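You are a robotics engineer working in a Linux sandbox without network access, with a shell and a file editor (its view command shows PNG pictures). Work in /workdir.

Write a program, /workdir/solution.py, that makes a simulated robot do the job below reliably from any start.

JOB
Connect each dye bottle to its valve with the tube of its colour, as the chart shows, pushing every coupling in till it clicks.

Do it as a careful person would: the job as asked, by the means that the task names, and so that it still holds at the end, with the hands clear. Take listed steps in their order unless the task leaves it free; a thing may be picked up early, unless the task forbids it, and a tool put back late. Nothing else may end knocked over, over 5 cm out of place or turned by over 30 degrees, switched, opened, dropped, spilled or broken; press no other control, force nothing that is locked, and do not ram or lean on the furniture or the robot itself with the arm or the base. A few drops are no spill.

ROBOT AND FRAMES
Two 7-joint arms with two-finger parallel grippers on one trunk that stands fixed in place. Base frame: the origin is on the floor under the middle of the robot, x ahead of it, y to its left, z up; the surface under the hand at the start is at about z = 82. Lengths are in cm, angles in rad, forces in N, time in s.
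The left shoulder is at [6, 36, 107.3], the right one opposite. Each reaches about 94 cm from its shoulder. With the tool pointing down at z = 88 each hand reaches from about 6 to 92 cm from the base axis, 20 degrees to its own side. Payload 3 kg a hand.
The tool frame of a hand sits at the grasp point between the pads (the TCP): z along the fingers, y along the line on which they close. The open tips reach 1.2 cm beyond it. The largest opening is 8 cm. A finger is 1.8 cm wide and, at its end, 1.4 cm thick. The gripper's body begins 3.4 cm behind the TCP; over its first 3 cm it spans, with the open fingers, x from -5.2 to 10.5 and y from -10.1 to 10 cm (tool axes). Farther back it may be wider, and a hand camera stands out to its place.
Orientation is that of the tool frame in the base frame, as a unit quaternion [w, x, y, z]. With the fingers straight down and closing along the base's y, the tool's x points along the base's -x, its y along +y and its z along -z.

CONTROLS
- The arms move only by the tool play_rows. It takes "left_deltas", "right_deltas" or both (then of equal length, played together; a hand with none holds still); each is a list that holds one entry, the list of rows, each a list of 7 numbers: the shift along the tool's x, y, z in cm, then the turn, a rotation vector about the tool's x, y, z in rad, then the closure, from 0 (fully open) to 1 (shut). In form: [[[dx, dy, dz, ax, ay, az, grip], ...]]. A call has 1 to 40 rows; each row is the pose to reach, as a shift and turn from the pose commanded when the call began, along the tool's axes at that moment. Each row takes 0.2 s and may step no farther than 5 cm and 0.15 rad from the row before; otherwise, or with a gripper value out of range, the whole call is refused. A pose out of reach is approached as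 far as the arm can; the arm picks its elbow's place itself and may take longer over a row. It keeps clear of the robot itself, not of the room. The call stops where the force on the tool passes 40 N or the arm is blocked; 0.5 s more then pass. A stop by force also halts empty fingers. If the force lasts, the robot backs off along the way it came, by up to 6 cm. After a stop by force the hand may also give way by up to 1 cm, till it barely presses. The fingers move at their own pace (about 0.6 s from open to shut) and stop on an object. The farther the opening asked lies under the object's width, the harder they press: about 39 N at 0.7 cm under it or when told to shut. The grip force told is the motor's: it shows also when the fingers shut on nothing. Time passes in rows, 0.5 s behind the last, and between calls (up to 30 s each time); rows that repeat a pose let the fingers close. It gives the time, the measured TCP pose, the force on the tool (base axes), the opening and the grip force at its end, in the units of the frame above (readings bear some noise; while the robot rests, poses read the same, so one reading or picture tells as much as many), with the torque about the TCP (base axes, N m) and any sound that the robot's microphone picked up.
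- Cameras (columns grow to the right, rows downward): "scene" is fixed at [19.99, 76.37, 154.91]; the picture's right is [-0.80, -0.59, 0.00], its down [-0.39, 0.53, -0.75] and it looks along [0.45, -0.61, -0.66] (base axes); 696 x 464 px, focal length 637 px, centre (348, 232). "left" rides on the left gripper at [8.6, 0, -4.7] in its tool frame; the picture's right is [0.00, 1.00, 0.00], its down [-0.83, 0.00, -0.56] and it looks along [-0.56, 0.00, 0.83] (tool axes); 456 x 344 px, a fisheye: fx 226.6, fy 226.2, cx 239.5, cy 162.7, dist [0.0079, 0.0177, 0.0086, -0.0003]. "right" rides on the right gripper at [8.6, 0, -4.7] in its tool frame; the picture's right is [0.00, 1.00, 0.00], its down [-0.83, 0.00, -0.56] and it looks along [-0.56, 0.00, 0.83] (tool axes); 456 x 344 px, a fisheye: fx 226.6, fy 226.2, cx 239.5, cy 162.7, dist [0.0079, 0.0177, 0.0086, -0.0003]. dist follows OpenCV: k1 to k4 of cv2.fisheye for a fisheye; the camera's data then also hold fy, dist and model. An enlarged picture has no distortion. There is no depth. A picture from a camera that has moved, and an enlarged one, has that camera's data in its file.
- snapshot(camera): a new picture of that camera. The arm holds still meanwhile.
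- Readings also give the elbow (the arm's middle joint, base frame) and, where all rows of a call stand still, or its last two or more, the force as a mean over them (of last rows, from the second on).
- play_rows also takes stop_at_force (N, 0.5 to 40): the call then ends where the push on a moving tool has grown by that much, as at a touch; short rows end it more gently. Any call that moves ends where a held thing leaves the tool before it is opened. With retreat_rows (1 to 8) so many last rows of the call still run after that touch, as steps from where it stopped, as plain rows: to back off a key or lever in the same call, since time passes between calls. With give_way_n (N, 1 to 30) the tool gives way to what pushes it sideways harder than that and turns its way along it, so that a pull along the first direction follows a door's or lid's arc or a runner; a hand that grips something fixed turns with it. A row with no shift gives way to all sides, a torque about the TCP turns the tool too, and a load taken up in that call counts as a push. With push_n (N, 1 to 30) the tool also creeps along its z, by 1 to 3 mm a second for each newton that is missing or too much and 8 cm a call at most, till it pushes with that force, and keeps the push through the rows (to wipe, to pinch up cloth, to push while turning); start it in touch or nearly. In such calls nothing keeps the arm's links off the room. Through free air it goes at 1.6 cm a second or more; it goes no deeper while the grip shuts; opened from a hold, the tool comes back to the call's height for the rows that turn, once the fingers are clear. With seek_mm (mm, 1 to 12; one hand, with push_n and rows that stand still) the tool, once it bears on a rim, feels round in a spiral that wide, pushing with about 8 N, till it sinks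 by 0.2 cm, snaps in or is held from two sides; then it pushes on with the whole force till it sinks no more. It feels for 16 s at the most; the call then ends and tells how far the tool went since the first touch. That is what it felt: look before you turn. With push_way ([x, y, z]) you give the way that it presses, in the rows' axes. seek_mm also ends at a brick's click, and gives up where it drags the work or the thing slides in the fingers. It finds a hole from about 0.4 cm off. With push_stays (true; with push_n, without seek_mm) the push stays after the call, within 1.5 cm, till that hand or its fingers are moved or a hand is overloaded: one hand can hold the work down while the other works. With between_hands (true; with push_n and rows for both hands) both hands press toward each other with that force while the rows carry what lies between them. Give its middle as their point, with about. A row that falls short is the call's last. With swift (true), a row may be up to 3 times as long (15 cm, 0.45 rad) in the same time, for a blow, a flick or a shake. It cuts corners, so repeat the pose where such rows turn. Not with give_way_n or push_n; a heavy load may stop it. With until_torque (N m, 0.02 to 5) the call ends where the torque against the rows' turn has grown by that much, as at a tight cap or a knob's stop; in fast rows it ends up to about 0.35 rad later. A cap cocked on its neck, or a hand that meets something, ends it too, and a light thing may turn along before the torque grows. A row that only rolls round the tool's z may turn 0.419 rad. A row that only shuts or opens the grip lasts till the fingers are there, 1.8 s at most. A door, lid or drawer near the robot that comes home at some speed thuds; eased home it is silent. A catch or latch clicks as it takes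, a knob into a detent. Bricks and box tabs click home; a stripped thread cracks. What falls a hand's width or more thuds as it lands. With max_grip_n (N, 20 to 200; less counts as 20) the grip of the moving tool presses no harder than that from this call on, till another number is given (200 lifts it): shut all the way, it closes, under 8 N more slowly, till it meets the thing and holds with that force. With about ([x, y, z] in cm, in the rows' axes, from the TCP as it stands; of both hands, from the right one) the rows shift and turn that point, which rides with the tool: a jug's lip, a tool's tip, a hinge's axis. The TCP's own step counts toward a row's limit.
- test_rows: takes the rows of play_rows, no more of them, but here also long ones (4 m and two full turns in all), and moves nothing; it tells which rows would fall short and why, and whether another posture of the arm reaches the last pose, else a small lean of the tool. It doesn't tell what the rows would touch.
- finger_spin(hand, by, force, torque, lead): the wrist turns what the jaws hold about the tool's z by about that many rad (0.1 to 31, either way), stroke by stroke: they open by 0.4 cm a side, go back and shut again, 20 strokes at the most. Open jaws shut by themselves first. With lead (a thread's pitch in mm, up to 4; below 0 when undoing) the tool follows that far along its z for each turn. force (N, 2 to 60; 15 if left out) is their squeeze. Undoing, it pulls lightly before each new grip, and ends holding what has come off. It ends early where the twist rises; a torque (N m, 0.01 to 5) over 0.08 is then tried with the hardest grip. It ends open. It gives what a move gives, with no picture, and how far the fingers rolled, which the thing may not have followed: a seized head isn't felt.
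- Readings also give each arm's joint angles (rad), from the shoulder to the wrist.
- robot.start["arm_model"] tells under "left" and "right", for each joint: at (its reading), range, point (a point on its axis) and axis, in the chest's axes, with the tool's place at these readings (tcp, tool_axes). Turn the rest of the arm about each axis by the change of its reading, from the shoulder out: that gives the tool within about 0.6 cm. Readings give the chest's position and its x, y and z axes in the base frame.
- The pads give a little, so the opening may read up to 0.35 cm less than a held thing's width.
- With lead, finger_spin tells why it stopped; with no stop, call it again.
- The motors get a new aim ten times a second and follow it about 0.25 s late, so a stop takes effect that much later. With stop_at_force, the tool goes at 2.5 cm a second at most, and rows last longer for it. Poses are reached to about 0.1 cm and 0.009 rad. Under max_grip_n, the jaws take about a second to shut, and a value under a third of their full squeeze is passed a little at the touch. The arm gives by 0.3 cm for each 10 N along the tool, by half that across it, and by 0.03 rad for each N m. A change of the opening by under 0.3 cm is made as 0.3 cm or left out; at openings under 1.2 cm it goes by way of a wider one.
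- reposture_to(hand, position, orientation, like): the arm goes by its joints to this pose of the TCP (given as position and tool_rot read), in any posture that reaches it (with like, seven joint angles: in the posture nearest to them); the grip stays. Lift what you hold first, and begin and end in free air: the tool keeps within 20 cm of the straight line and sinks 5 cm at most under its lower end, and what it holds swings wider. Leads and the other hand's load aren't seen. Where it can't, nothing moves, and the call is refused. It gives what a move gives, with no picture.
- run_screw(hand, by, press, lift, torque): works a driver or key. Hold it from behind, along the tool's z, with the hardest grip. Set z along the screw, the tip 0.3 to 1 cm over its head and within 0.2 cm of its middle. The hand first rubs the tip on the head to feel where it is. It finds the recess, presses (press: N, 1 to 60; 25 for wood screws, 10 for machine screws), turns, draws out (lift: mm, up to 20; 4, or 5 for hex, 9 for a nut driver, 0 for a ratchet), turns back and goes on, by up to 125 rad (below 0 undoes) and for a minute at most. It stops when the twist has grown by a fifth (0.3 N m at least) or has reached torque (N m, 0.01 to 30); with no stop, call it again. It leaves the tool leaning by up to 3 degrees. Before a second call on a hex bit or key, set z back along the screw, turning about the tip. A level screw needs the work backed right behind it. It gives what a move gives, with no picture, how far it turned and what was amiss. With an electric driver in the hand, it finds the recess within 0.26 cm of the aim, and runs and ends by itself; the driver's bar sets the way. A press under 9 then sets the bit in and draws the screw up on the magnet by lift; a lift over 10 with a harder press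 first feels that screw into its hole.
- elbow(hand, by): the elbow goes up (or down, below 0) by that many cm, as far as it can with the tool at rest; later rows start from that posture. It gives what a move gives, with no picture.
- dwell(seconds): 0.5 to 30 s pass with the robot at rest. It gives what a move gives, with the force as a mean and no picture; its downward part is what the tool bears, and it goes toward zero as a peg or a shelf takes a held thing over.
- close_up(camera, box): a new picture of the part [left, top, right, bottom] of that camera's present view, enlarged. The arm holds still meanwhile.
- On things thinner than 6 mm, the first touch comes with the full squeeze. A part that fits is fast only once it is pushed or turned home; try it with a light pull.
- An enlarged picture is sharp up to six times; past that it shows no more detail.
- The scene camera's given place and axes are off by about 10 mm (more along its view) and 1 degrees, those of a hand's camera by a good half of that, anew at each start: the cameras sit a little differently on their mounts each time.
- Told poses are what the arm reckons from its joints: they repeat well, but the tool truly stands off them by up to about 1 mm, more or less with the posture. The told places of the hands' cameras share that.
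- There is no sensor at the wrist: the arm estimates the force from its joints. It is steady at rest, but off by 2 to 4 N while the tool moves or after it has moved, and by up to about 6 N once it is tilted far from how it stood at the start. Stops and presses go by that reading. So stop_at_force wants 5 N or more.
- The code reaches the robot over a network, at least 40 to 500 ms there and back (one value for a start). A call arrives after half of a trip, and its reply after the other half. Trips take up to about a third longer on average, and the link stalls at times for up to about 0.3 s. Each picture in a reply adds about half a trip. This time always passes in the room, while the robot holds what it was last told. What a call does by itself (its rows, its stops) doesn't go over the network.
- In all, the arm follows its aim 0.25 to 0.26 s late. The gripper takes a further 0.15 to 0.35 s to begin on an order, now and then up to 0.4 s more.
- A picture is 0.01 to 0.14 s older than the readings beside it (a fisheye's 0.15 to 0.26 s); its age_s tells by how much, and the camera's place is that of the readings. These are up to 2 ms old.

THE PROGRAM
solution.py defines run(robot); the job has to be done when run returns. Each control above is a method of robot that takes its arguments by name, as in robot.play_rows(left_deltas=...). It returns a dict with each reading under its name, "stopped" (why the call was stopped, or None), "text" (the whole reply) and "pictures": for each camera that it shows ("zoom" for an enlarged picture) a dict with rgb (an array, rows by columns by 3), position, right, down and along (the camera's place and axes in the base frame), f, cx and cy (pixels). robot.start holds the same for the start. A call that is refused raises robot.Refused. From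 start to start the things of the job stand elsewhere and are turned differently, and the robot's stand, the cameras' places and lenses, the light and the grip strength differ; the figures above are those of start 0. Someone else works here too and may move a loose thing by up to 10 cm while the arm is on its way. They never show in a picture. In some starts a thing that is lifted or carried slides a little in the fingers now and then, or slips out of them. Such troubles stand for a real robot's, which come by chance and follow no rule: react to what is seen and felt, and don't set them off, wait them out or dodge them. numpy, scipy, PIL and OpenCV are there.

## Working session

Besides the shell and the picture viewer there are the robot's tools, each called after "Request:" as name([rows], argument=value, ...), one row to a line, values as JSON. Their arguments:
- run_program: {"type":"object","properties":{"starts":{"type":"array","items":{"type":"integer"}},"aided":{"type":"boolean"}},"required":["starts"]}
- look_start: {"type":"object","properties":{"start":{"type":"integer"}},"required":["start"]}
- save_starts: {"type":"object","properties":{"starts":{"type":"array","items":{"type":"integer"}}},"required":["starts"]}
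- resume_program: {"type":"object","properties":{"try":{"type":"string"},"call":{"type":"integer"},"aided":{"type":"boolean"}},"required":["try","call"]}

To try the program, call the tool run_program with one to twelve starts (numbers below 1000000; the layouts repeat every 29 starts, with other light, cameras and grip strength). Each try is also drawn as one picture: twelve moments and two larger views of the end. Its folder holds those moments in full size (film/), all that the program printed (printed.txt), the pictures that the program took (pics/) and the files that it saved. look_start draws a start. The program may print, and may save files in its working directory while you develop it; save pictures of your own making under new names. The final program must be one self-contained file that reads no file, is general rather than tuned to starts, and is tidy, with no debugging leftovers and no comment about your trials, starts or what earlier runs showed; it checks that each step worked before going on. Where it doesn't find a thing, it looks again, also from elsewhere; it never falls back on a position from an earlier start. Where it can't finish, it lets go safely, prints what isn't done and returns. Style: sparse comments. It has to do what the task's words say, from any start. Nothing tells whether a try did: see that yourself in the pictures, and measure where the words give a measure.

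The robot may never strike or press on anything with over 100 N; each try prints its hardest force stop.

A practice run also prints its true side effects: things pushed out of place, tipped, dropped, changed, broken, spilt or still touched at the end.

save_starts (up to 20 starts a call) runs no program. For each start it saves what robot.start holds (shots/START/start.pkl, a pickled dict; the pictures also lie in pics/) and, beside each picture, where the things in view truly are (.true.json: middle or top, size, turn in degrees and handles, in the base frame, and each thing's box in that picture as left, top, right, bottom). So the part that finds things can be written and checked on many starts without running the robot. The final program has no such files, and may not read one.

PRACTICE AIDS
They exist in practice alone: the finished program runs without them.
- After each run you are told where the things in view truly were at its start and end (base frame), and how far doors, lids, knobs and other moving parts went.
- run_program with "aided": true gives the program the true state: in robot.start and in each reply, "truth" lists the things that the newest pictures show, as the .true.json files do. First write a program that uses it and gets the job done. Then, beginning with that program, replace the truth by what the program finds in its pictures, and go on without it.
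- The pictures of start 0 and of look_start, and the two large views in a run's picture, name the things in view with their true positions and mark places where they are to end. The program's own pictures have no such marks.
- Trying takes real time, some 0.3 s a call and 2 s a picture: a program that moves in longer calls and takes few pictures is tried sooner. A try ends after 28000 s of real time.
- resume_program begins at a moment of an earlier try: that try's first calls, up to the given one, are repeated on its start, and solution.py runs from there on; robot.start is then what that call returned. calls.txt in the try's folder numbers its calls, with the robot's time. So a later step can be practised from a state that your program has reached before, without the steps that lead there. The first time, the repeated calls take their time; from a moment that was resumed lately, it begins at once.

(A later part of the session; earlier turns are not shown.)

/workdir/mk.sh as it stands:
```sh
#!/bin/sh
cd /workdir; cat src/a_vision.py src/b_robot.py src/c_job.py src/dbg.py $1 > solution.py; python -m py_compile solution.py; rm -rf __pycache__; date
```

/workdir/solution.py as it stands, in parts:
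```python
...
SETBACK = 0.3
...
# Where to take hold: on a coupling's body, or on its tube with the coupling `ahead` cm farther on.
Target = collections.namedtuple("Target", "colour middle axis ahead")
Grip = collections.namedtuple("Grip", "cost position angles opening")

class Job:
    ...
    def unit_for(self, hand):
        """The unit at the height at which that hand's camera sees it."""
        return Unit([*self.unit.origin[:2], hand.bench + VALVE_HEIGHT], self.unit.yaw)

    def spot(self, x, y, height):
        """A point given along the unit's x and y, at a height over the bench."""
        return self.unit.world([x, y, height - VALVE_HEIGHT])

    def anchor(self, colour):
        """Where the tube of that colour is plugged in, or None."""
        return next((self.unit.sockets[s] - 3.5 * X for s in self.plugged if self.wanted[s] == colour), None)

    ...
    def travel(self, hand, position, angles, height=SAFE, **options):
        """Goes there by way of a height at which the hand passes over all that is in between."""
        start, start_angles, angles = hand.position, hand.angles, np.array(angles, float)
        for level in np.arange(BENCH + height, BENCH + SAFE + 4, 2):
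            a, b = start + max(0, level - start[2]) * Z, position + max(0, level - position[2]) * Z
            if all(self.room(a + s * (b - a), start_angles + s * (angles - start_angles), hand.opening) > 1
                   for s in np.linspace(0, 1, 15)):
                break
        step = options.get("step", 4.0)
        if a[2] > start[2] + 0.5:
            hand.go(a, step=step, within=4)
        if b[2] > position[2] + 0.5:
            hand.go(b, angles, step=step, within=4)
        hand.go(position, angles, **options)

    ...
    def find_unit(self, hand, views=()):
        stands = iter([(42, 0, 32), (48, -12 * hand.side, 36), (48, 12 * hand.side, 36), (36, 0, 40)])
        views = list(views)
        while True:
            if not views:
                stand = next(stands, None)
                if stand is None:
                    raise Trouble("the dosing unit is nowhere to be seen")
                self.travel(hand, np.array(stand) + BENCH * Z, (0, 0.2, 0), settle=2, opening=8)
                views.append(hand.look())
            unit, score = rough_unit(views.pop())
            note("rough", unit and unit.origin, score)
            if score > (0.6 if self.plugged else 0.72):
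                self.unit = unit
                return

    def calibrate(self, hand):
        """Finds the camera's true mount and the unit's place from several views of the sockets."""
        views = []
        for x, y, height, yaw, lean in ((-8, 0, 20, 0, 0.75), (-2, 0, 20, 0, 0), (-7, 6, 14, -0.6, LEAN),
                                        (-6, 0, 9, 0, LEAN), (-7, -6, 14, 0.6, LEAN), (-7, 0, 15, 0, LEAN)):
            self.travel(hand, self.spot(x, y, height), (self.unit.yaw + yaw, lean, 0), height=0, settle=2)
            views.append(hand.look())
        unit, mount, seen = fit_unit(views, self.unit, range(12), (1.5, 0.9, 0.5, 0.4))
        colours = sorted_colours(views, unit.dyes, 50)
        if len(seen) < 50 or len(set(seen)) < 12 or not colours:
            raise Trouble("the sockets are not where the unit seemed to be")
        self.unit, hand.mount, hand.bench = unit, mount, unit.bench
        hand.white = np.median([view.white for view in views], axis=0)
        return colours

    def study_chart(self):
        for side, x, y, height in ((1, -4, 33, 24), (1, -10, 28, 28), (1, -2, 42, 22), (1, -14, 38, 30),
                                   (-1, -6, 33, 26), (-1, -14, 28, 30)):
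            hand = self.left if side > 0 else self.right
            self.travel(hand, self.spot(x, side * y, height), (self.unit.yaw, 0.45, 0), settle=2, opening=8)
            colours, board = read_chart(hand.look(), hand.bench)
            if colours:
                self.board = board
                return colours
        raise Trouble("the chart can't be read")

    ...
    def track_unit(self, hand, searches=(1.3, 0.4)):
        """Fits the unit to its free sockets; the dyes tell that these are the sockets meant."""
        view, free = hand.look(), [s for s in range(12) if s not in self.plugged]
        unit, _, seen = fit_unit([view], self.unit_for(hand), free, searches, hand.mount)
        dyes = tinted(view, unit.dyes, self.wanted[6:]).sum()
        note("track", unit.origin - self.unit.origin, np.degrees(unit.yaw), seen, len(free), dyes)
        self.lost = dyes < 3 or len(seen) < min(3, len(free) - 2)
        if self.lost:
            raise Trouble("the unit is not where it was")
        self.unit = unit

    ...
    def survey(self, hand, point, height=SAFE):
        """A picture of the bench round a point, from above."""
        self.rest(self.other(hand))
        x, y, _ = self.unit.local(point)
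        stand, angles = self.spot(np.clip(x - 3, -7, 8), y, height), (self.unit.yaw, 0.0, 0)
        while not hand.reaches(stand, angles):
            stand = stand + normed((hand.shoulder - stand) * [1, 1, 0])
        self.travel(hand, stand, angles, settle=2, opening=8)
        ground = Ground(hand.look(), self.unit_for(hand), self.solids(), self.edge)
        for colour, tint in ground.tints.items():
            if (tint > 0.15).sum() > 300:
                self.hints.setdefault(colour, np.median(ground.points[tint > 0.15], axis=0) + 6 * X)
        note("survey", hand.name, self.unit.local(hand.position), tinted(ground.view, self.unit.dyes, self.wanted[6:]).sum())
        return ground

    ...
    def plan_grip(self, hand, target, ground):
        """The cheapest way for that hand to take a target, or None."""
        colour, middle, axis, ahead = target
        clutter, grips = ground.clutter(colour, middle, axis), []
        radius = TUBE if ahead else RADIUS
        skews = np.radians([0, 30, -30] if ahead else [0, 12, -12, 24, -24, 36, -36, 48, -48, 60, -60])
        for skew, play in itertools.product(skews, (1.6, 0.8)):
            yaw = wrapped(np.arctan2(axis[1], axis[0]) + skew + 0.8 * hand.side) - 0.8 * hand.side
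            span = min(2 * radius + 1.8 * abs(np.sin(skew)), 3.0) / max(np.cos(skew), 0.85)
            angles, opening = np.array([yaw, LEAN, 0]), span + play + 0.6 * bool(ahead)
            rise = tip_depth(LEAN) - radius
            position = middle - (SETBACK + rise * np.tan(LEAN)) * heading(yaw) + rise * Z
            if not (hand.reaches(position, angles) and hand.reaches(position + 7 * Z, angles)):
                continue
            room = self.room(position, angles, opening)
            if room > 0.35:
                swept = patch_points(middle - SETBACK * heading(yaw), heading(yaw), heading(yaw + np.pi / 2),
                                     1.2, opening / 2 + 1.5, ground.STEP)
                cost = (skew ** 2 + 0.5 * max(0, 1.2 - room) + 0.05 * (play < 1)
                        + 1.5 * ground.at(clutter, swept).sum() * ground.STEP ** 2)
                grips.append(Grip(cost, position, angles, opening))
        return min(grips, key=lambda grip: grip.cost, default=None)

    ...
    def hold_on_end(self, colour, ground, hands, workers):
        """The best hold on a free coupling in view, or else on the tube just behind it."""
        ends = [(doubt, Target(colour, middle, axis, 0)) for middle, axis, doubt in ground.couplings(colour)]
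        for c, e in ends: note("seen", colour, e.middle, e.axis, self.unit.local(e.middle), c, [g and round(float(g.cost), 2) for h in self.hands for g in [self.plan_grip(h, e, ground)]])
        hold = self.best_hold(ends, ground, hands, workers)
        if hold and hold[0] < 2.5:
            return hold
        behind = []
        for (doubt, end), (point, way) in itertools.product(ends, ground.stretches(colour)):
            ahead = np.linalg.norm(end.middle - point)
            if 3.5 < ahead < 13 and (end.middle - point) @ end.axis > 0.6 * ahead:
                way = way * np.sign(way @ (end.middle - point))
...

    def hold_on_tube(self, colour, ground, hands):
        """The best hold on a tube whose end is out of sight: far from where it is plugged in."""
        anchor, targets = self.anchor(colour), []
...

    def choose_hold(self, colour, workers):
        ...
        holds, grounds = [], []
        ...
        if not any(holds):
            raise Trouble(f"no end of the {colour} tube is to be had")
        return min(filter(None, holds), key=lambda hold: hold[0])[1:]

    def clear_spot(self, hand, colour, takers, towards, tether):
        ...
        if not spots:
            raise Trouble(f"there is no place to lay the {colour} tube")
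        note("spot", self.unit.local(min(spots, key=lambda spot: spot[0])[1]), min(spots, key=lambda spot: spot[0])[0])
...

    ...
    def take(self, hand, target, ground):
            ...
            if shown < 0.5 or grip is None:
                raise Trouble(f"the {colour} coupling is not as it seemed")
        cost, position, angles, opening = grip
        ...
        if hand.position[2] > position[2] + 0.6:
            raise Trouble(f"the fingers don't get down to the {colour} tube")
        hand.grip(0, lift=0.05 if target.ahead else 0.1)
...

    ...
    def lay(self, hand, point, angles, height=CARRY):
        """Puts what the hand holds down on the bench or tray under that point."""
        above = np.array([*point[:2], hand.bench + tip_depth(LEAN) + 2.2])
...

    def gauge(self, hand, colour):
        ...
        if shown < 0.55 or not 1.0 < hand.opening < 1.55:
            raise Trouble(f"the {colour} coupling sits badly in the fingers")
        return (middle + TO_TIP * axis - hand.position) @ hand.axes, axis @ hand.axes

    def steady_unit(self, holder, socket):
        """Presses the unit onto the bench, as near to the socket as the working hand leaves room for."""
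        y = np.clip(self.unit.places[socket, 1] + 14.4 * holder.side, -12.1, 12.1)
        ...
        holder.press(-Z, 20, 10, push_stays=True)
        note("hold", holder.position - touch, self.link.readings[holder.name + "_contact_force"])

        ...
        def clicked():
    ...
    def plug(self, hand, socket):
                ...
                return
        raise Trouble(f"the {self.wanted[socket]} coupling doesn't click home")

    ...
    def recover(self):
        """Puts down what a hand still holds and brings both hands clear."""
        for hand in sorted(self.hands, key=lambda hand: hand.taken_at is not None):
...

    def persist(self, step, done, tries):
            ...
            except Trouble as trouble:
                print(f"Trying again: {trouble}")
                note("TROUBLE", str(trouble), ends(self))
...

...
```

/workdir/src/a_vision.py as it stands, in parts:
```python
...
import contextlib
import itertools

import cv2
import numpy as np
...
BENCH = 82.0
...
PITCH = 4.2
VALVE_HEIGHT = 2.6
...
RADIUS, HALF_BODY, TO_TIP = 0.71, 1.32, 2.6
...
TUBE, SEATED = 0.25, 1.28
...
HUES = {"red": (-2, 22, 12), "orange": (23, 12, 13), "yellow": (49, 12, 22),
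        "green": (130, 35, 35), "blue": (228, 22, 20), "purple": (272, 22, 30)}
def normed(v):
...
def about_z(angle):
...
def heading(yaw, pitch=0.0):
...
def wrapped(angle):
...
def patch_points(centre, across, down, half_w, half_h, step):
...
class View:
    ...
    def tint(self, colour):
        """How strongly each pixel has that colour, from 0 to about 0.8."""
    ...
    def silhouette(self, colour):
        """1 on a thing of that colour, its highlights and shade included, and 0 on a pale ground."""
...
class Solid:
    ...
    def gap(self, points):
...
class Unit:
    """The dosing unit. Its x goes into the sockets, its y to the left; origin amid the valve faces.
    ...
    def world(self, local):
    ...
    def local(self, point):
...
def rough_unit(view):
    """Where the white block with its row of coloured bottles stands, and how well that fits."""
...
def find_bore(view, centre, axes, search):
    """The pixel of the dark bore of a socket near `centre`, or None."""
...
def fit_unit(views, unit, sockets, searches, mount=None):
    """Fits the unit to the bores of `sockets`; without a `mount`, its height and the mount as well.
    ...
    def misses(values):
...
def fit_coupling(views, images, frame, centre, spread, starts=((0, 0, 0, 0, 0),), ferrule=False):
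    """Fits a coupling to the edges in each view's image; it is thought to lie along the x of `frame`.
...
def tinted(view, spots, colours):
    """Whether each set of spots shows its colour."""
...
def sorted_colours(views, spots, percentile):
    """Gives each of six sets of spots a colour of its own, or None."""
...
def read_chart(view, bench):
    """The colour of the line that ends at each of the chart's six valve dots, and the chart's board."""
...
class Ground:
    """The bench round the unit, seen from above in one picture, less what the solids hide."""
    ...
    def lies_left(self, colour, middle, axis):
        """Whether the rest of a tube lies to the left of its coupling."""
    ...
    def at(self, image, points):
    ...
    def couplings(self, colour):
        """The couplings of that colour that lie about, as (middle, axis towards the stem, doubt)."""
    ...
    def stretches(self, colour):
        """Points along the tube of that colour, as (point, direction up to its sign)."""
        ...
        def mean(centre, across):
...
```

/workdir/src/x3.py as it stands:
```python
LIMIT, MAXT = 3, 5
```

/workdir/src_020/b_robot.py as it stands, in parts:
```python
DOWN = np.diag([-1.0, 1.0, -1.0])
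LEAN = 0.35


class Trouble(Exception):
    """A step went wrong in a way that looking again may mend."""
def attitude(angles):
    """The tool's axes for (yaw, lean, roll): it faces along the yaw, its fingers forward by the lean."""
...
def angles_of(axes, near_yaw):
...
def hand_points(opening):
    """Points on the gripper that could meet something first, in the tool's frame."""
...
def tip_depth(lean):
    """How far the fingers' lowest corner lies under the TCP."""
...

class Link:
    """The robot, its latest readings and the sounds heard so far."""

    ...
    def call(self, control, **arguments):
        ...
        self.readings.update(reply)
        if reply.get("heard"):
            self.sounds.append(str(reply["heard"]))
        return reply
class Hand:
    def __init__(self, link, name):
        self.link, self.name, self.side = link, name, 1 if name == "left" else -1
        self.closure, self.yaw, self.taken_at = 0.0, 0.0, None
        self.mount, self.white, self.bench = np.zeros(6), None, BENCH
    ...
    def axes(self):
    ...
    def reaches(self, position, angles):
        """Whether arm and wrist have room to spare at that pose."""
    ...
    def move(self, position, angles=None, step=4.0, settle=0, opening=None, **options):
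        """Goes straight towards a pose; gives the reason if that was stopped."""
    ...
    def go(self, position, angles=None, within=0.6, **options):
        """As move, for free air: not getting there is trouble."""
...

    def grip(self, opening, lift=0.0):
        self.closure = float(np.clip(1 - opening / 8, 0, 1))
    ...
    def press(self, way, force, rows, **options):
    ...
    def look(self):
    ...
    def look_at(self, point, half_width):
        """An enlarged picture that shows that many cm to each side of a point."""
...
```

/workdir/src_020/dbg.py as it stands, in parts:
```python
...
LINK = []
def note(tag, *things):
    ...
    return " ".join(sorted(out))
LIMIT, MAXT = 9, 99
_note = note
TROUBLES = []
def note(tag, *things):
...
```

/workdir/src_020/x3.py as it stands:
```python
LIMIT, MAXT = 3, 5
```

```bash
cd /workdir && python - <<'E'
s=open('src/b_robot.py').read()
s=s.replace("self.closure, self.yaw, self.taken_at = 0.0, 0.0, None","self.closure, self.yaw, self.held = 0.0, 0.0, None")
s=s.replace('''    def grip(self, opening, lift=0.0):''','''    def rise(self, level):
        """Goes straight up to that height over the bench, ready to stop should a tube catch."""
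        top = np.array([*self.position[:2], self.bench + level])
        if top[2] > self.position[2] + 1:
            self.move(self.position + 0.8 * Z, step=0.4)
            if stopped := self.move(top, step=2, stop_at_force=8):
                raise Trouble(f"the {self.name} hand can't be lifted: {stopped}")

    def grip(self, opening, lift=0.0):''')
s=s.replace('''class Link:''','''def grip_position(middle, radius, angles):
    """Where the TCP stands to hold a round thing with the fingers as low as its underside."""
    yaw, lean, _ = angles
    rise = tip_depth(lean) - radius
    return middle + about_z(yaw) @ Rotation.from_rotvec(angles[2] * X).apply([-SETBACK - rise * np.tan(lean), 0, rise])


class Link:''')
s=s.replace("LEAN = 0.35\n","LEAN = 0.35\nSETBACK = 0.3\n")
s=s.replace('''        if reply.get("heard"):
            self.sounds.append(str(reply["heard"]))''','''        self.sounds += re.findall("snap|pop", str(reply.get("heard")))''')
open('src/b_robot.py','w').write(s)
s=open('src/a_vision.py').read()
s=s.replace("import itertools\n","import itertools\nimport re\n")
open('src/a_vision.py','w').write(s)
E
cat > src/c_job.py <<'E'


SAFE, CARRY, HOIST = 20.0, 12.0, 44.5
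VALVE_LEAN, BOTTLE_LEAN = 0.25, 0.38
OPENING = 2.7
FRONT_EDGE = 19.0
SLACK = 25.0
LANDING = -1.05
TRIES = 9

# Where to take hold: on a coupling's body, or on its tube with the coupling `ahead` cm farther on.
Target = collections.namedtuple("Target", "colour middle axis ahead")
Grip = collections.namedtuple("Grip", "cost position angles opening")
Hold = collections.namedtuple("Hold", "cost hand target ground")
# What a hand holds, where it took it, and the hand's lean at which it lies level.
Held = collections.namedtuple("Held", "colour position angles level")


class Job:
    def __init__(self, robot):
        self.link = Link(robot)
        self.left, self.right = self.hands = Hand(self.link, "left"), Hand(self.link, "right")
        self.unit = self.board = self.edge = None
        self.wanted, self.plugged, self.started = [], set(), set()
        self.hints, self.misses, self.tries = {}, [], collections.Counter()
        self.lost, self.checked, self.pops = False, False, 0

    def other(self, hand):
        return self.right if hand is self.left else self.left

    def worker(self, socket):
        """The hand that can push at that socket and leave the other one room on the unit."""
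        return self.left if socket % 6 < 3 else self.right

    def solids(self):
        unit = self.unit.solids(self.plugged | self.started) if self.unit else []
        return unit + ([self.board] if self.board else [])

    def unit_for(self, hand):
        """The unit at the height at which that hand's camera sees it."""
        return Unit([*self.unit.origin[:2], hand.bench + VALVE_HEIGHT], self.unit.yaw)

    def spot(self, x, y, height):
        """A point given along the unit's x and y, at a height over the bench."""
        return self.unit.world([x, y, height - VALVE_HEIGHT])

    def anchor(self, colour):
        """Where the tube of that colour is plugged in, or None."""
        return next((self.unit.sockets[s] - 3.5 * X for s in self.plugged if self.wanted[s] == colour), None)

    def room(self, position, angles, opening=OPENING):
        points = position + hand_points(opening) @ attitude(angles).T
        return min((solid.gap(points).min() for solid in self.solids()), default=np.inf)

    # Getting about

    def travel(self, hand, position, angles, height=SAFE, **options):
        """Goes there by way of a height at which the hand passes over all that is in between."""
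        hand.rise(min(height, CARRY))
        start, start_angles, angles = hand.position, hand.angles, np.array(angles, float)
        for level in np.arange(BENCH + height, BENCH + SAFE + 4, 2):
            a, b = start + max(0, level - start[2]) * Z, position + max(0, level - position[2]) * Z
            if all(self.room(a + s * (b - a), start_angles + s * (angles - start_angles), hand.opening) > 1
                   for s in np.linspace(0, 1, 15)):
                break
        step = options.get("step", 4.0)
        if a[2] > start[2] + 1.2:
            hand.go(a, step=step, within=4)
        if b[2] > position[2] + 0.5:
            hand.go(b, angles, step=step, within=4)
        hand.go(position, angles, **options)

    def rest(self, hand):
        middle = self.unit.origin[1] if self.unit else 0
        home = np.array([44, middle + 50 * hand.side, BENCH + 29])
        if np.linalg.norm(hand.position - home) > 3:
            self.travel(hand, home, (0, 0.2, 0), height=17, within=3)
            note("rest", hand.name, self.link.readings[hand.name + "_joint angles"], self.link.readings[hand.name + "_elbow"])
            if self.link.readings[hand.name + "_elbow"][2] < hand.shoulder[2] + 24:
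                self.link.call("elbow", hand=hand.name, by=25)
                note("elbow", hand.name, self.link.readings[hand.name + "_joint angles"], self.link.readings[hand.name + "_elbow"])

    def in_reach(self, hand, x, y, height, yaw, lean):
        """That pose, or the nearest that the hand reaches, giving up yaw, lean and y in turn."""
        for shift, tilt, turn in itertools.product(range(0, 30, 2), (0, 0.2, 0.4), (0, 0.2, 0.4, 0.6)):
            pose = self.spot(x, y + shift * hand.side, height), (self.unit.yaw + yaw * (1 - turn), lean + tilt, 0)
            if hand.reaches(*pose):
                return pose
        raise Trouble(f"the {hand.name} hand doesn't reach over the bench")

    # Learning the scene

    def find_unit(self, hand, views=()):
        stands = iter([(42, 0, 32), (48, -12 * hand.side, 36), (48, 12 * hand.side, 36), (36, 0, 40)])
        views = list(views)
        while True:
            if not views:
                stand = next(stands, None)
                if stand is None:
                    raise Trouble("the dosing unit is nowhere to be seen")
                self.travel(hand, np.array(stand) + BENCH * Z, (0, 0.2, 0), settle=2, opening=8)
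                views.append(hand.look())
            unit, score = rough_unit(views.pop())
            note("rough", unit and unit.origin, score)
            if score > (0.6 if self.plugged else 0.72):
                self.unit = unit
                return

    def calibrate(self, hand):
        """Finds the camera's true mount and the unit's place from several views of the sockets."""
        views = []
        for x, y, height, yaw, lean in ((-8, 0, 20, 0, 0.75), (-2, 0, 20, 0, 0), (-7, 6, 14, -0.6, LEAN),
                                        (-6, 0, 9, 0, LEAN), (-7, -6, 14, 0.6, LEAN), (-7, 0, 15, 0, LEAN)):
            self.travel(hand, self.spot(x, y, height), (self.unit.yaw + yaw, lean, 0), height=0, settle=2)
            views.append(hand.look())
        unit, mount, seen = fit_unit(views, self.unit, range(12), (1.5, 0.9, 0.5, 0.4))
        colours = sorted_colours(views, unit.dyes, 50)
        if len(seen) < 50 or len(set(seen)) < 12 or not colours:
            raise Trouble("the sockets are not where the unit seemed to be")
        self.unit, hand.mount, hand.bench = unit, mount, unit.bench
        self.edge = unit.origin[0] - FRONT_EDGE
        hand.white = np.median([view.white for view in views], axis=0)
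        return colours

    def study_chart(self):
        for side, x, y, height in ((1, -4, 33, 24), (1, -10, 28, 28), (1, -2, 42, 22), (1, -14, 38, 30),
                                   (-1, -6, 33, 26), (-1, -14, 28, 30)):
            hand = self.left if side > 0 else self.right
            self.travel(hand, self.spot(x, side * y, height), (self.unit.yaw, 0.45, 0), settle=2, opening=8)
            colours, board = read_chart(hand.look(), hand.bench)
            if colours:
                self.board = board
                return colours
        raise Trouble("the chart can't be read")

    def spot_tubes(self, hand):
        """Notes which tubes lie at that hand's side of the unit."""
        ground = self.survey(hand, self.spot(3, 28 * hand.side, 0))
        for colour in HUES:
            ends = [middle for middle, _, doubt in ground.couplings(colour) if doubt < 0.5]
            if ends:
                self.hints[colour] = np.mean(ends, axis=0)
        note("hints", {c: self.unit.local(p)[:2].round().tolist() for c, p in self.hints.items()})

    def learn_scene(self):
        first = [self.right.first[0]] if self.unit is None else []
        self.rest(self.left)
        self.find_unit(self.right, first)
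        self.calibrate(self.right)
        self.spot_tubes(self.right)
        self.rest(self.right)
        bottles = self.calibrate(self.left)
        valves = self.study_chart()
        self.spot_tubes(self.left)
        self.wanted = valves + bottles
        note("scene", self.unit.origin, self.left.bench, self.right.bench)

    def track_unit(self, hand, socket):
        """Fits the unit to its free sockets from in front of that one, and gives those that are seen."""
        _, y, z = self.unit.places[socket]
        free = [s for s in range(12) if s not in self.plugged]
        enough = np.clip(len(set(free) - self.started) - 1, 1, 3)
        for aside, height in ((-4.5, 12.6 + 0.8 * z), (4.5, 17.5), (-7, 20), (7, 20)):
            self.travel(hand, *self.in_reach(hand, -6, y + aside, height, 0, LEAN), height=CARRY, step=2.5, settle=2)
            view = hand.look()
            for wide in (False, True):
                guess = rough_unit(view)[0] if wide else self.unit
                guess = Unit([*guess.origin[:2], hand.bench + VALVE_HEIGHT], guess.yaw)
                unit, _, seen = fit_unit([view], guess, free, (1.8, 0.8, 0.4) if wide else (1.3, 0.4), hand.mount)
                dyes = tinted(view, unit.dyes, self.wanted[6:]).sum()
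                note("track", unit.origin - self.unit.origin, np.degrees(unit.yaw), seen, len(free), dyes, wide)
                if dyes >= 2 + wide and len(seen) >= enough:
                    self.unit, self.lost = unit, False
                    return seen
        self.lost = True
        raise Trouble("the unit is not where it was")

    def refind_unit(self):
        self.rest(self.left)
        self.find_unit(self.right)
        self.track_unit(self.right, 9)

    def survey(self, hand, point, height=SAFE):
        """A picture of the bench round a point, from above."""
        self.rest(self.other(hand))
        x, y, _ = self.unit.local(point)
        stand, angles = self.spot(np.clip(x - 3, -9, 8), y, height), (self.unit.yaw, 0.0, 0)
        for _ in range(40):
            if hand.reaches(stand, angles):
                break
            stand = stand + normed((hand.shoulder + 45 * X - stand) * [1, 1, 0])
        self.travel(hand, stand, angles, height=17, settle=2, within=3, opening=None if hand.held else 8)
        note("survey", hand.name, self.unit.local(hand.position))
        return Ground(hand.look(), self.unit_for(hand), self.solids(), self.edge)

    # Choosing a hold

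    def plan_grip(self, hand, target, ground):
        """The cheapest way for that hand to take a target, or None."""
        colour, middle, axis, ahead = target
        clutter, grips = ground.clutter(colour, middle, axis), []
        radius = TUBE if ahead else RADIUS
        lean = np.clip((VALVE_LEAN if self.anchor(colour) is None else BOTTLE_LEAN) + np.arcsin(axis[2]), 0.1, 0.42)
        skews = np.radians([0, 30, -30] if ahead else [0, 12, -12, 24, -24, 36, -36, 48, -48, 60, -60])
        for skew, play in itertools.product(skews, (1.5, 0.8)):
            yaw = wrapped(np.arctan2(axis[1], axis[0]) + skew + 0.8 * hand.side) - 0.8 * hand.side
            span = min(2 * radius + 1.8 * abs(np.sin(skew)), 3.0) / max(np.cos(skew), 0.85)
            angles, opening = np.array([yaw, lean, 0]), span + play + 0.6 * bool(ahead)
            position = grip_position(middle, radius, angles)
            if not (hand.reaches(position, angles) and hand.reaches(position + 7 * Z, angles)):
                continue
            room = self.room(position, angles, opening)
            if room > 0.35:
                swept = patch_points(middle - SETBACK * heading(yaw), heading(yaw), heading(yaw + np.pi / 2),
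                                     1.2, opening / 2 + 1.5, ground.STEP)
                cost = (2 * skew ** 2 + 0.5 * max(0, 1.2 - room) + 0.05 * (play < 1)
                        + 1.5 * ground.at(clutter, swept).sum() * ground.STEP ** 2)
                grips.append(Grip(cost, position, angles, opening))
        return min(grips, key=lambda grip: grip.cost, default=None)

    def can_start(self, hand, socket):
        lean = VALVE_LEAN if socket < 6 else BOTTLE_LEAN
        return hand.reaches(self.unit.sockets[socket] + [-2, 0, 1], (self.unit.yaw, lean, 0))

    def best_hold(self, targets, ground, hands, socket):
        """The cheapest hold on one of the (cost, target) for any of the hands, or None."""
        holds = []
        for (cost, target), hand in itertools.product(targets, hands):
            if grip := self.plan_grip(hand, target, ground):
                cost += grip.cost + 0.1 * max(0, -hand.side * target.middle[1] - 14)
                cost += 2.5 * sum(miss.colour == target.colour and np.linalg.norm(miss.middle - target.middle) < 1.5
                                  for miss in self.misses)
                if not target.ahead and hand is not self.worker(socket):
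                    cost += 0.9 if self.can_start(hand, socket) else 2.0
                holds.append(Hold(cost, hand, target, ground))
        return cheapest(holds)

    def hold_on_end(self, socket, ground, hands):
        """The best hold on a free coupling in view, or else on the tube just behind it."""
        colour, ends = self.wanted[socket], []
        for middle, axis, doubt in ground.couplings(colour):
            curls = self.anchor(colour) is None and ground.lies_left(colour, middle, axis)
            ends.append((doubt + 1.5 * curls, Target(colour, middle, axis, 0)))
            note("seen", colour, middle, axis, self.unit.local(middle), doubt, bool(curls), [g and round(float(g.cost), 2) for h in self.hands for g in [self.plan_grip(h, ends[-1][1], ground)]])
        hold = self.best_hold(ends, ground, hands, socket)
        if hold and hold.cost < 3:
            return hold
        behind = []
        for (doubt, end), (point, way) in itertools.product(ends, ground.stretches(colour)):
            ahead = np.linalg.norm(end.middle - point)
            if 3.5 < ahead < 13 and (end.middle - point) @ end.axis > 0.6 * ahead:
                way = way * np.sign(way @ (end.middle - point))
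                behind.append((3.2 + 2 * doubt + 0.06 * ahead, Target(colour, point, way, ahead)))
        return cheapest([hold, self.best_hold(behind, ground, hands, socket)])

    def hold_on_tube(self, socket, ground, hand):
        """The best hold on a tube whose end is out of sight: far from where it is plugged in."""
        colour = self.wanted[socket]
        anchor, targets = self.anchor(colour), []
        for point, way in ground.stretches(colour):
            far = 0 if anchor is None else np.linalg.norm(point - anchor)
            if anchor is None or far > 10:
                targets += [(7 - 0.1 * far, Target(colour, point, sign * way, 8)) for sign in (1, -1)]
        return self.best_hold(targets, ground, [hand], socket)

    def choose_hold(self, socket):
        """Looks for the socket's tube, first where it is thought to be."""
        colour, worker = self.wanted[socket], self.worker(socket)
        places = [self.spot(*place, 0) for place in ((0, 25), (4, -28), (-8, 6), (-8, -12), (0, 42), (10, -44))]
        places.sort(key=lambda place: np.linalg.norm(place - self.hints.get(colour, worker.shoulder)))
        holds, grounds = [], []
        for place in ([self.hints[colour]] if colour in self.hints else []) + places:
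            hand = worker if worker.side * place[1] > -22 else self.other(worker)
            ground = self.survey(hand, place)
            hold = self.hold_on_end(socket, ground, self.hands)
            if hold and hold.hand is not hand:
                hand, ground = hold.hand, self.survey(hold.hand, hold.target.middle)
                hold = self.hold_on_end(socket, ground, [hand])
            if hold and hold.cost < 5:
                return hold
            holds.append(hold)
            grounds.append((ground, hand))
        hold = cheapest(holds + [self.hold_on_tube(socket, ground, hand) for ground, hand in grounds])
        if not hold:
            raise Trouble(f"no end of the {colour} tube is to be had")
        return hold

    def clear_spot(self, hand, socket):
        """The emptiest place near a socket where that hand and its worker get at a coupling."""
        colour, towards = self.wanted[socket], self.unit.sockets[socket]
        ground = self.survey(hand, self.spot(-8, self.unit.places[socket, 1], 0))
        clutter = np.maximum(ground.clutter(colour), ~ground.seen)
        crowding = cv2.GaussianBlur(clutter, (0, 0), sigmaX=2.8 / ground.STEP, sigmaY=2.2 / ground.STEP)
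        angles, anchor, spots = (self.unit.yaw, LEAN, 0), self.anchor(colour), []
        for x, y in itertools.product(np.arange(-12, 7, 2), np.arange(-34, 35, 1.5)):
            point = self.spot(x, y, 1.7)
            taut = 0 if anchor is None else max(0, np.linalg.norm(point - anchor) - SLACK)
            if all(taker.reaches(point + 2 * normed(point - taker.shoulder) + 4 * Z, angles)
                   for taker in (hand, self.worker(socket))):
                cost = (10 * ground.at(crowding, point[None])[0] + 0.3 * max(0, 3 - self.room(point, angles))
                        + 0.015 * np.linalg.norm(point - towards) + 0.05 * max(0, -7 - x) + 0.5 * taut)
                spots.append((cost, point))
        if not spots:
            raise Trouble(f"there is no place to lay the {colour} tube")
        note("spot", self.unit.local(min(spots, key=lambda spot: spot[0])[1]), min(spots, key=lambda spot: spot[0])[0])
        return min(spots, key=lambda spot: spot[0])[1]

    # Handling a tube

    def close_on(self, hand, target, angles):
        hand.grip(0, lift=0.05)
        note("width", hand.opening)
        if not (0.12 < hand.opening < 0.65 if target.ahead else 1.05 < hand.opening < 1.5):
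            raise Trouble(f"the {target.colour} tube is not in the fingers as it should be")
        hand.held = Held(target.colour, hand.position, hand.angles, angles[1] - np.arcsin(target.axis[2]))

    def take(self, hold):
        _, hand, target, ground = hold
        colour, grip = target.colour, self.plan_grip(hand, target, ground)
        self.misses.append(target)
        self.hints[colour] = target.middle
        self.travel(hand, grip.position + 7 * Z, grip.angles, height=CARRY + 2, settle=2, opening=5)
        if not target.ahead:
            views = [ground.view, hand.look_at(target.middle, 4.0)]
            frame = about_z(np.arctan2(target.axis[1], target.axis[0]))
            middle, axis, shown = fit_coupling(views, [view.tint(colour) for view in views], frame,
                                               target.middle, [0.4, 0.3, 0.3, 0.12, 0.1])
            note("near", colour, middle, axis, shown)
            target = Target(colour, middle, axis, 0)
            grip = self.plan_grip(hand, target, ground)
            if shown < 0.5 or grip is None:
                raise Trouble(f"the {colour} coupling is not as it seemed")
        cost, position, angles, opening = grip
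        hand.go(position + 2.2 * Z, angles, step=2, settle=1, opening=opening)
        stopped = hand.move(position + 0.7 * Z, angles, step=0.5, stop_at_force=8)
        stopped = stopped or hand.move(position - (0.8 if target.ahead else 0.4) * Z, angles, step=0.15, stop_at_force=7)
        note("touch", hand.name, target.ahead, cost, angles, opening, bool(stopped), hand.position - position)
        if hand.position[2] > position[2] + 0.62:
            raise Trouble(f"the fingers don't get down to the {colour} tube")
        self.close_on(hand, target, angles)
        self.misses.pop()

    def hoist(self, hand, socket):
        """Lifts a loose tube clear of the others and lays its far end out to the right of the socket."""
        level, bend = hand.held.level, np.array([-FRONT_EDGE, self.unit.places[socket, 1]])
        far, near = (bend + length * heading(LANDING)[:2] for length in (22, 14))
        hand.rise(7)
        hand.go(hand.position + 15 * Z, step=2.5, within=10)
        hand.go(*self.in_reach(hand, -9, self.unit.local(hand.position)[1], HOIST, 0, 0.7), step=2.5, within=10)
        hand.go(*self.in_reach(hand, *far, HOIST, LANDING, 0.7), step=2, settle=7, within=10)
        note("top", self.unit.local(hand.position), hand.angles, ends(self))
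        hand.go(*self.in_reach(hand, *far, HOIST - 8, LANDING, 0.7), step=1.5, within=10)
        hand.go(*self.in_reach(hand, *near, CARRY + 0.7, LANDING, level), step=1.8, within=10)
        self.hints[hand.held.colour] = self.spot(*(bend + 17 * heading(LANDING)[:2]), 0)
        note("landed", self.unit.local(hand.position), hand.angles, ends(self))

    def let_go(self, hand):
        hand.held = None
        if hand.closure > 0.9:
            hand.grip(OPENING)
        hand.rise(max(CARRY, hand.position[2] - hand.bench + 4))

    def lay(self, hand, point, angles):
        """Puts what the hand holds down on the bench or tray under that point."""
        above = np.array([*point[:2], hand.bench + tip_depth(LEAN) + 3.2])
        self.hints[hand.held.colour] = above - 4 * Z
        self.travel(hand, above, angles, height=CARRY, step=2.5)
        hand.move(above - 3.1 * Z, step=0.35, stop_at_force=7)
        self.let_go(hand)
        note("laid", self.unit.local(point), ends(self))

    def gauge(self, hand, socket):
        """The tip and the axis of the held coupling in the tool's frame, seen against the white block."""
        colour, level, y = hand.held.colour, (0, hand.held.level, 0), self.unit.places[socket, 1]
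        between = y + (PITCH / 2 if socket % 6 == 5 else -PITCH / 2)
        hand.go(self.unit.world([-6.8, between, 9]), (self.unit.yaw, 0, 0), step=2, settle=2, within=3)
        frame = hand.axes @ attitude(level).T
        middle = hand.position - frame @ grip_position(0.05 * Z, RADIUS, level)
        view = hand.look_at(middle, 2.2)
        middle, axis, shown = fit_coupling([view], [view.silhouette(colour)], frame, middle,
                                           [0.5, 0.06, 0.25, 0.04, 0.15], ferrule=True,
                                           starts=[(0, 0, 0, 0, 0), (0, 0, -0.3, 0, 0.15), (0, 0, 0.5, 0, -0.2)])
        note("gauge", colour, middle, axis, shown, (middle - hand.position) @ frame, axis @ frame, hand.opening)
        if shown < 0.55 or not 1.0 < hand.opening < 1.55:
            raise Trouble(f"the {colour} coupling sits badly in the fingers")
        return (middle + TO_TIP * axis - hand.position) @ hand.axes, axis @ hand.axes

    def start(self, hand, socket):
        """Sets the held coupling into its socket as far as it goes without force."""
        self.track_unit(hand, socket)
        tip, axis = self.gauge(hand, socket)
        unit = self.unit_for(hand)
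        way, left = unit.axes[:, 0], unit.axes[:, 1]
        nominal = attitude((unit.yaw, hand.held.level, -0.1 * hand.side * (hand is self.worker(socket))))
        angles = angles_of(Rotation.align_vectors([way], [nominal @ axis])[0].as_matrix() @ nominal, unit.yaw)
        angles[1] = np.clip(angles[1], *((0.1, 0.47) if socket < 6 else (0.27, 0.7)))
        mouth = unit.sockets[socket] - attitude(angles) @ tip
        if socket + 6 in self.plugged:
            # The tube of the bottle above hangs in the way: come down beside it and brush it aside.
            beside = mouth - 2.2 * way + (4 if self.tries[socket] % 2 else -4) * left
            hand.go(beside + 8 * Z, angles, step=2)
            hand.go(beside + 2.2 * Z, angles, step=1.5)
            hand.go(mouth - 2.2 * way + 2.2 * Z, angles, step=1)
        hand.go(mouth - 1.8 * way, angles, step=1.5)
        hand.go(mouth - 0.5 * way, angles, step=0.5, settle=2)
        note("aim", angles, hand.held.colour, hand.position, "socket", unit.sockets[socket])
        stopped = hand.move(mouth + 1.2 * way, angles, step=0.08, stop_at_force=6)
        note("in", bool(stopped), (hand.position - mouth) @ unit.axes, self.link.readings[hand.name + "_contact_force"], hand.held.colour, hand.position)
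        if (hand.position - mouth) @ way < 0.35:
            hand.press(way, 8, 3, seek_mm=4)
            note("sought", (hand.position - mouth) @ unit.axes, hand.held.colour, hand.position)
        if (hand.position - mouth) @ way < 0.3:
            hand.go(mouth - 2.2 * way, angles, step=0.5)
            return False
        self.started.add(socket)
        return True

    def coupling_in(self, hand, socket):
        """The coupling that sits in a socket as a target, and how deep it is in; or None and None."""
        colour, unit = self.wanted[socket], self.unit_for(hand)
        guess = unit.sockets[socket] + (1 - TO_TIP) * unit.axes[:, 0]
        view = hand.look_at(guess, 3.5)
        middle, axis, shown = fit_coupling([view], [view.tint(colour)], unit.axes, guess, [0.5, 0.2, 0.06, 0.04, 0.06])
        note("inside", socket, colour, middle, axis, shown, (middle - unit.sockets[socket]) @ unit.axes + TO_TIP * X)
        if shown < 0.5:
            return None, None
        return Target(colour, middle, axis, 0), (middle - unit.sockets[socket]) @ unit.axes[:, 0] + TO_TIP

    def regrip(self, hand, socket):
        """Takes hold of a coupling that sits loosely in its socket."""
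        self.rest(self.other(hand))
        empty = socket in self.track_unit(hand, socket)
        angles = np.array([self.unit.yaw, VALVE_LEAN if socket < 6 else BOTTLE_LEAN, -0.1 * hand.side])
        hand.go(self.unit.sockets[socket] + [-2.5, 0, 8], angles, step=2.5, settle=2, opening=5)
        target, _ = self.coupling_in(hand, socket)
        if empty or not target:
            self.started.discard(socket)
            self.hints[self.wanted[socket]] = self.spot(-5, self.unit.places[socket, 1], 0)
            raise Trouble(f"the {self.wanted[socket]} coupling is no longer in its socket")
        position, up = grip_position(target.middle, RADIUS, angles), Rotation.from_rotvec(angles[2] * X).apply(Z)
        hand.go(position + 2.4 * up, angles, step=2, settle=1, opening=OPENING)
        if hand.move(position, angles, step=0.4, stop_at_force=7):
            raise Trouble(f"the fingers don't get down to the {target.colour} coupling")
        self.close_on(hand, target._replace(axis=X), angles)
        hand.held = hand.held._replace(position=None)

    def steady_unit(self, holder, socket):
        """Presses the unit onto the bench, as near to the socket as the working hand leaves room for."""
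        y = holder.side * min(holder.side * self.unit.places[socket, 1] + 14.6, 12.3)
        touch = self.unit_for(holder).world([2.0, y, 4.72])
        angles = (self.unit.yaw - holder.side * np.pi / 2, 0.65 if abs(y) > 12 else 0.5, 0.55 * holder.side)
        self.travel(holder, touch + [-2, 4 * holder.side, 9], angles, height=17, opening=0)
        holder.go(touch + 0.8 * Z, angles, step=2)
        holder.press(-Z, 20, 9, push_stays=True)
        note("hold", holder.position - touch, self.link.readings[holder.name + "_contact_force"])
        if self.link.readings[holder.name + "_contact_force"][2] < 10:
            raise Trouble("the unit is not held down")

    def click(self, hand, socket):
        """Pushes a started coupling home while the other hand holds the unit; tells whether it clicked."""
        holder, way, heard = self.other(hand), self.unit.axes[:, 0], len(self.link.sounds)
        self.steady_unit(holder, socket)
        begin = hand.position
        for force, depth in ((20, 1.3), (29, 1.7)):
            stopped = hand.move(begin + depth * way, step=0.06, stop_at_force=force)
            note("push", force, bool(stopped), self.link.sounds[heard:], (hand.position - begin) @ self.unit.axes, self.link.readings[hand.name + "_contact_force"], hand.held.colour, hand.position)
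            if self.link.sounds[heard:][-1:] == ["snap"]:
                self.started.discard(socket)
                self.plugged.add(socket)
                self.let_go(hand)
                break
        else:
            hand.go(begin - 2.8 * way, step=0.3)
            self.started.discard(socket)
        holder.go(holder.position + [-0.3, 0.3 * holder.side, 1.5], step=0.5, within=4)
        holder.go(holder.position + [-2, 4 * holder.side, 8], step=2.5, within=4)
        self.rest(holder)
        return socket in self.plugged

    # The job as a whole

    def advance(self, socket):
        """One step towards that socket: plugs its coupling in, or lays it where that can be done."""
        worker = self.worker(socket)
        self.checked = False
        if socket not in self.started and not worker.held:
            hold = self.choose_hold(socket)
            hand, ahead = hold.hand, hold.target.ahead
            note("ADVANCE", self.wanted[socket], socket, hand.name, ahead, hold.cost)
            if ahead or not self.can_start(hand, socket):
                spot = self.clear_spot(hand, socket)
                self.take(hold)
                self.lay(hand, spot - min(ahead, spot[0] - self.edge - 3) * X, (self.unit.yaw, LEAN, 0))
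                return
            self.take(hold)
            if self.anchor(hold.target.colour) is None:
                self.hoist(hand, socket)
            if hand is not worker:
                if not (self.start(hand, socket) or self.start(hand, socket)):
                    raise Trouble(f"the {hold.target.colour} coupling doesn't find its socket")
                self.let_go(hand)
        if not worker.held:
            self.regrip(worker, socket)
        for _ in range(3):
            if (socket in self.started or self.start(worker, socket)) and self.click(worker, socket):
                note("PLUGGED", socket, ends(self))
                return
            self.tries[socket] += 1
        raise Trouble(f"the {self.wanted[socket]} coupling doesn't click home")

    def check(self):
        """Looks at every plugged coupling; one that is gone or stands out counts as not plugged."""
        self.pops, depths = self.link.sounds.count("pop"), {}
        self.rest(self.left)
        hand = self.right
        for y, columns in ((6.3, (0, 1, 2)), (-6.3, (3, 4, 5))):
            self.travel(hand, *self.in_reach(hand, 2, y, 20, 0, 0), settle=2, opening=8)
            view, unit = hand.look(), self.unit_for(hand)
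            for socket in sorted(s for s in self.plugged if s % 6 in columns):
                depths[socket] = self.coupling_in(hand, socket)[1]
                if depths[socket] is None and find_bore(view, unit.sockets[socket], unit.axes, 0.6) is not None:
                    note("GONE", socket)
                    self.plugged.discard(socket)
        note("depths", {s: d and round(float(d), 2) for s, d in depths.items()})
        self.checked = True

    def recover(self, socket=None):
        """Puts down what a hand still holds and brings both hands clear."""
        for hand in sorted(self.hands, key=lambda hand: hand.held is not None):
            with contextlib.suppress(Trouble):
                if hand.held and hand.opening > 0.12 and socket not in self.started:
                    if self.lost and hand.held.position is not None:
                        self.lay(hand, hand.held.position, hand.held.angles)
                    else:
                        self.lay(hand, self.clear_spot(hand, socket), (self.unit.yaw, LEAN, 0))
            with contextlib.suppress(Trouble):
                self.let_go(hand)
            with contextlib.suppress(Trouble):
                self.rest(hand)

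    def attempt(self, step, socket=None):
        try:
            if self.lost:
                self.refind_unit()
            step() if socket is None else step(socket)
        except Trouble as trouble:
            print(f"Trying again: {trouble}")
            note("TROUBLE", str(trouble), ends(self))
            self.recover(socket)

    def todo(self):
        """The sockets still to do: tube by tube from the left, the valve before the bottle."""
        order = [s for valve in range(6) for s in (valve, self.wanted.index(self.wanted[valve], 6))]
        return [s for s in order if s not in self.plugged]

    def work(self):
        while not self.wanted and self.tries["scene"] < 4:
            self.tries["scene"] += 1
            self.attempt(self.learn_scene)
        while self.wanted:
            socket = next((s for s in self.todo()[:len(self.todo()) - 12 + LIMIT] if self.tries[s] < TRIES), None)
            doubtful = self.link.sounds.count("pop") > self.pops or (socket is None and not self.checked)
            if doubtful and self.tries["check"] < TRIES:
                self.tries["check"] += 1
                self.attempt(self.check)
            elif socket is not None:
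                self.tries[socket] += 1
                self.attempt(self.advance, socket)
            else:
                break
        self.recover()


def cheapest(holds):
    return min(filter(None, holds), key=lambda hold: hold.cost, default=None)


def run(robot):
    job = Job(robot)
    job.work()
    if not job.wanted:
        print("Not done: the unit or its chart could not be made out; no tube is connected.")
    for socket in job.todo() if job.wanted else []:
        place = f"valve {socket + 1}" if socket < 6 else "its bottle"
        print(f"Not done: the {job.wanted[socket]} tube is not connected to {place}.")
E
cat >> src/dbg.py <<'E'
_run = run
def run(robot):
    try:
        _run(robot)
    except RuntimeError as e:
        print("ABORT", e)
    robot.snapshot(camera="scene")
    print("time", LINK[0].readings["time"], "troubles", len(TROUBLES), LINK[0].sounds.count("snap"), "snaps", LINK[0].sounds.count("pop"), "pops")
E
sed -i 's/^LIMIT, MAXT = 9, 99/LIMIT, MAXT = 12, 99/' src/dbg.py; echo "LIMIT, MAXT = 6, 3" > src/x3.py; ./mk.sh src/x3.py; python -m pyflakes solution.py 2>/dev/null | head
```

```text
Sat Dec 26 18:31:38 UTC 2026
```

```bash
cd /workdir && echo "LIMIT, MAXT = 12, 2" > src/x3.py; ./mk.sh src/x3.py
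```

```text
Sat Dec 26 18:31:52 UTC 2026
```

Request:
run_program(starts=[0,13,2], aided=true)

```text
start 0: the program ran to its end; ended at 633 s after 315 calls; force stops 0; side effects: du base is still touched; picture: runs/021_start0/film.png
truly, at the start (base frame, cm): red tube middle [65.5, -28.7, 82.8]; red coupling middle [75.4, -32.5, 83.2], turned -122.0 degrees; red coupling middle [73.4, -35.9, 83.2], turned -122.0 degrees; yellow tube middle [53.1, 21.4, 82.8]; yellow coupling middle [63.6, 23.5, 83.2], turned -90.0 degrees; yellow coupling middle [63.6, 19.5, 83.2], turned -90.0 degrees; blue tube middle [53.1, 37.5, 82.8]; blue coupling middle [63.6, 39.5, 83.2], turned -90.0 degrees; blue coupling middle [63.6, 35.5, 83.2], turned -90.0 degrees; green tube middle [61.3, -35.5, 82.8]; green coupling middle [71.3, -39.3, 83.2], turned -122.0 degrees; green coupling middle [69.2, -42.7, 83.2], turned -122.0 degrees; orange tube middle [53.1, 29.4, 82.8]; orange coupling middle [63.6, 31.5, 83.2], turned -90.0 degrees; orange coupling middle [63.6, 27.5, 83.2], turned -90.0 degrees; purple tube middle [69.6, -21.9, 82.8]
truly, at the end (base frame, cm): red tube middle [55.8, 11.8, 87.5]; red coupling middle [59.0, 4.3, 84.6], turned -92.0 degrees; red coupling middle [67.7, 12.3, 90.8], turned -92.0 degrees; yellow tube middle [56.2, 6.9, 84.8]; yellow coupling middle [59.3, 12.6, 84.6], turned -92.0 degrees; yellow coupling middle [67.5, 8.1, 90.8], turned -92.0 degrees; blue tube middle [53.0, 37.5, 82.8]; blue coupling middle [63.6, 39.4, 83.2], turned -90.0 degrees; blue coupling middle [63.6, 35.4, 83.2], turned -90.0 degrees; green tube middle [54.4, 1.3, 85.4]; green coupling middle [59.2, 8.5, 84.6], turned -92.0 degrees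; green coupling middle [67.0, -0.3, 90.8], turned -92.0 degrees; orange tube middle [53.1, 29.4, 82.8]; orange coupling middle [63.6, 31.4, 83.2], turned -90.0 degrees; orange coupling middle [63.6, 27.5, 83.2], turned -90.0 degrees; purple tube middle [69.6, -22.0, 82.8]
Trying again: the right hand was stopped: stopped in row 2 (left hand): the arm was blocked (arm near the other arm); the commanded pose is now the measured one
Trying again: the right hand was stopped: stopped in row 1 (left hand): the arm was blocked (arm near the other arm); the commanded pose is now the measured one
Trying again: the fingers don't get down to the purple tube
ABORT too many troubles
time 632.6 troubles 3 6 snaps 0 pops

start 13: the program ran to its end; ended at 133 s after 86 calls; force stops 0; side effects: none; picture: runs/021_start13/film.png
truly, at the start (base frame, cm): red tube middle [45.7, -21.1, 82.8]; red coupling middle [56.1, -18.8, 83.2], turned -89.0 degrees; red coupling middle [56.2, -22.8, 83.2], turned -89.0 degrees; yellow tube middle [41.9, 31.0, 82.8]; yellow coupling middle [52.5, 32.6, 83.2], turned -93.0 degrees; yellow coupling middle [52.3, 28.6, 83.2], turned -93.0 degrees; blue tube middle [42.7, 47.0, 82.8]; blue coupling middle [53.3, 48.5, 83.2], turned -93.0 degrees; blue coupling middle [53.1, 44.5, 83.2], turned -93.0 degrees; green tube middle [45.8, -29.0, 82.8]; green coupling middle [56.3, -26.8, 83.2], turned -89.0 degrees; green coupling middle [56.3, -30.8, 83.2], turned -89.0 degrees; orange tube middle [42.3, 39.0, 82.8]; orange coupling middle [52.9, 40.5, 83.2], turned -93.0 degrees; orange coupling middle [52.7, 36.6, 83.2], turned -93.0 degrees; purple tube middle [45.5, -13.1, 82.8]
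truly, at the end (base frame, cm): red tube middle [45.7, -21.1, 82.8]; red coupling middle [56.1, -18.8, 83.2], turned -89.0 degrees; red coupling middle [56.2, -22.8, 83.2], turned -89.0 degrees; yellow tube middle [34.5, 13.9, 82.7]; yellow coupling middle [47.5, 17.5, 84.6], turned -90.0 degrees; yellow coupling middle [37.5, 1.0, 82.7], turned -146.0 degrees; blue tube middle [42.7, 47.1, 82.8]; blue coupling middle [53.3, 48.6, 83.2], turned -93.0 degrees; blue coupling middle [53.1, 44.6, 83.2], turned -93.0 degrees; green tube middle [45.8, -29.0, 82.8]; green coupling middle [56.3, -26.8, 83.2], turned -89.0 degrees; green coupling middle [56.3, -30.8, 83.2], turned -89.0 degrees; orange tube middle [42.4, 39.0, 82.8]; orange coupling middle [52.9, 40.6, 83.2], turned -93.0 degrees; orange coupling middle [52.7, 36.6, 83.2], turned -93.0 degrees; purple tube middle [45.5, -13.1, 82.8]
Trying again: the right hand can't reach [51.3  2.7 90.1]
Trying again: the right hand can't reach [ 44.  -43.2 111. ]
Trying again: the right hand can't reach [ 44.  -43.2 111. ]
ABORT too many troubles
time 132.8 troubles 3 0 snaps 0 pops

start 2: the program ran to its end; ended at 1243 s after 586 calls; force stops 2, the hardest at 40 N; side effects: du orange tube a is still touched; du purple tube is still touched; picture: runs/021_start2/film.png
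truly, at the start (base frame, cm): red tube middle [61.1, -38.6, 82.8]; red coupling middle [71.5, -36.0, 83.2], turned -87.0 degrees; red coupling middle [71.6, -40.0, 83.2], turned -87.0 degrees; yellow tube middle [56.5, 11.9, 82.8]; yellow coupling middle [67.1, 13.2, 83.2], turned -94.0 degrees; yellow coupling middle [66.8, 9.2, 83.2], turned -94.0 degrees; blue tube middle [57.5, 27.9, 82.8]; blue coupling middle [68.1, 29.2, 83.2], turned -94.0 degrees; blue coupling middle [67.9, 25.2, 83.2], turned -94.0 degrees; green tube middle [61.5, -46.6, 82.8]; green coupling middle [71.8, -44.0, 83.2], turned -87.0 degrees; green coupling middle [72.0, -48.0, 83.2], turned -87.0 degrees; orange tube middle [57.0, 19.9, 82.8]; orange coupling middle [67.6, 21.2, 83.2], turned -94.0 degrees; orange coupling middle [67.3, 17.2, 83.2], turned -94.0 degrees; purple tube middle [60.7, -30.6, 82.8]
truly, at the end (base frame, cm): red tube middle [64.6, 1.8, 87.2]; red coupling middle [67.5, -5.9, 84.6], turned -93.0 degrees; red coupling middle [76.4, 2.0, 90.8], turned -93.0 degrees; yellow tube middle [64.1, -2.8, 85.0]; yellow coupling middle [68.1, 2.5, 84.6], turned -93.0 degrees; yellow coupling middle [76.2, -2.2, 90.8], turned -93.0 degrees; blue tube middle [63.6, -6.8, 87.6]; blue coupling middle [67.2, -14.3, 84.6], turned -94.0 degrees; blue coupling middle [76.0, -6.4, 90.8], turned -93.0 degrees; green tube middle [63.3, -8.8, 85.1]; green coupling middle [67.7, -1.7, 84.6], turned -93.0 degrees; green coupling middle [75.7, -10.6, 90.8], turned -93.0 degrees; orange tube middle [53.7, -21.8, 83.1]; orange coupling middle [66.4, -18.5, 84.6], turned -92.0 degrees; orange coupling middle [56.9, -34.7, 83.3], turned -152.0 degrees; purple tube middle [63.1,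 -16.5, 84.6]
Trying again: the yellow coupling is not as it seemed
Trying again: the yellow coupling doesn't click home
Trying again: the left hand can't reach [70.8 -4.  90.2]
ABORT too many troubles
time 1242.3 troubles 3 10 snaps 0 pops
```

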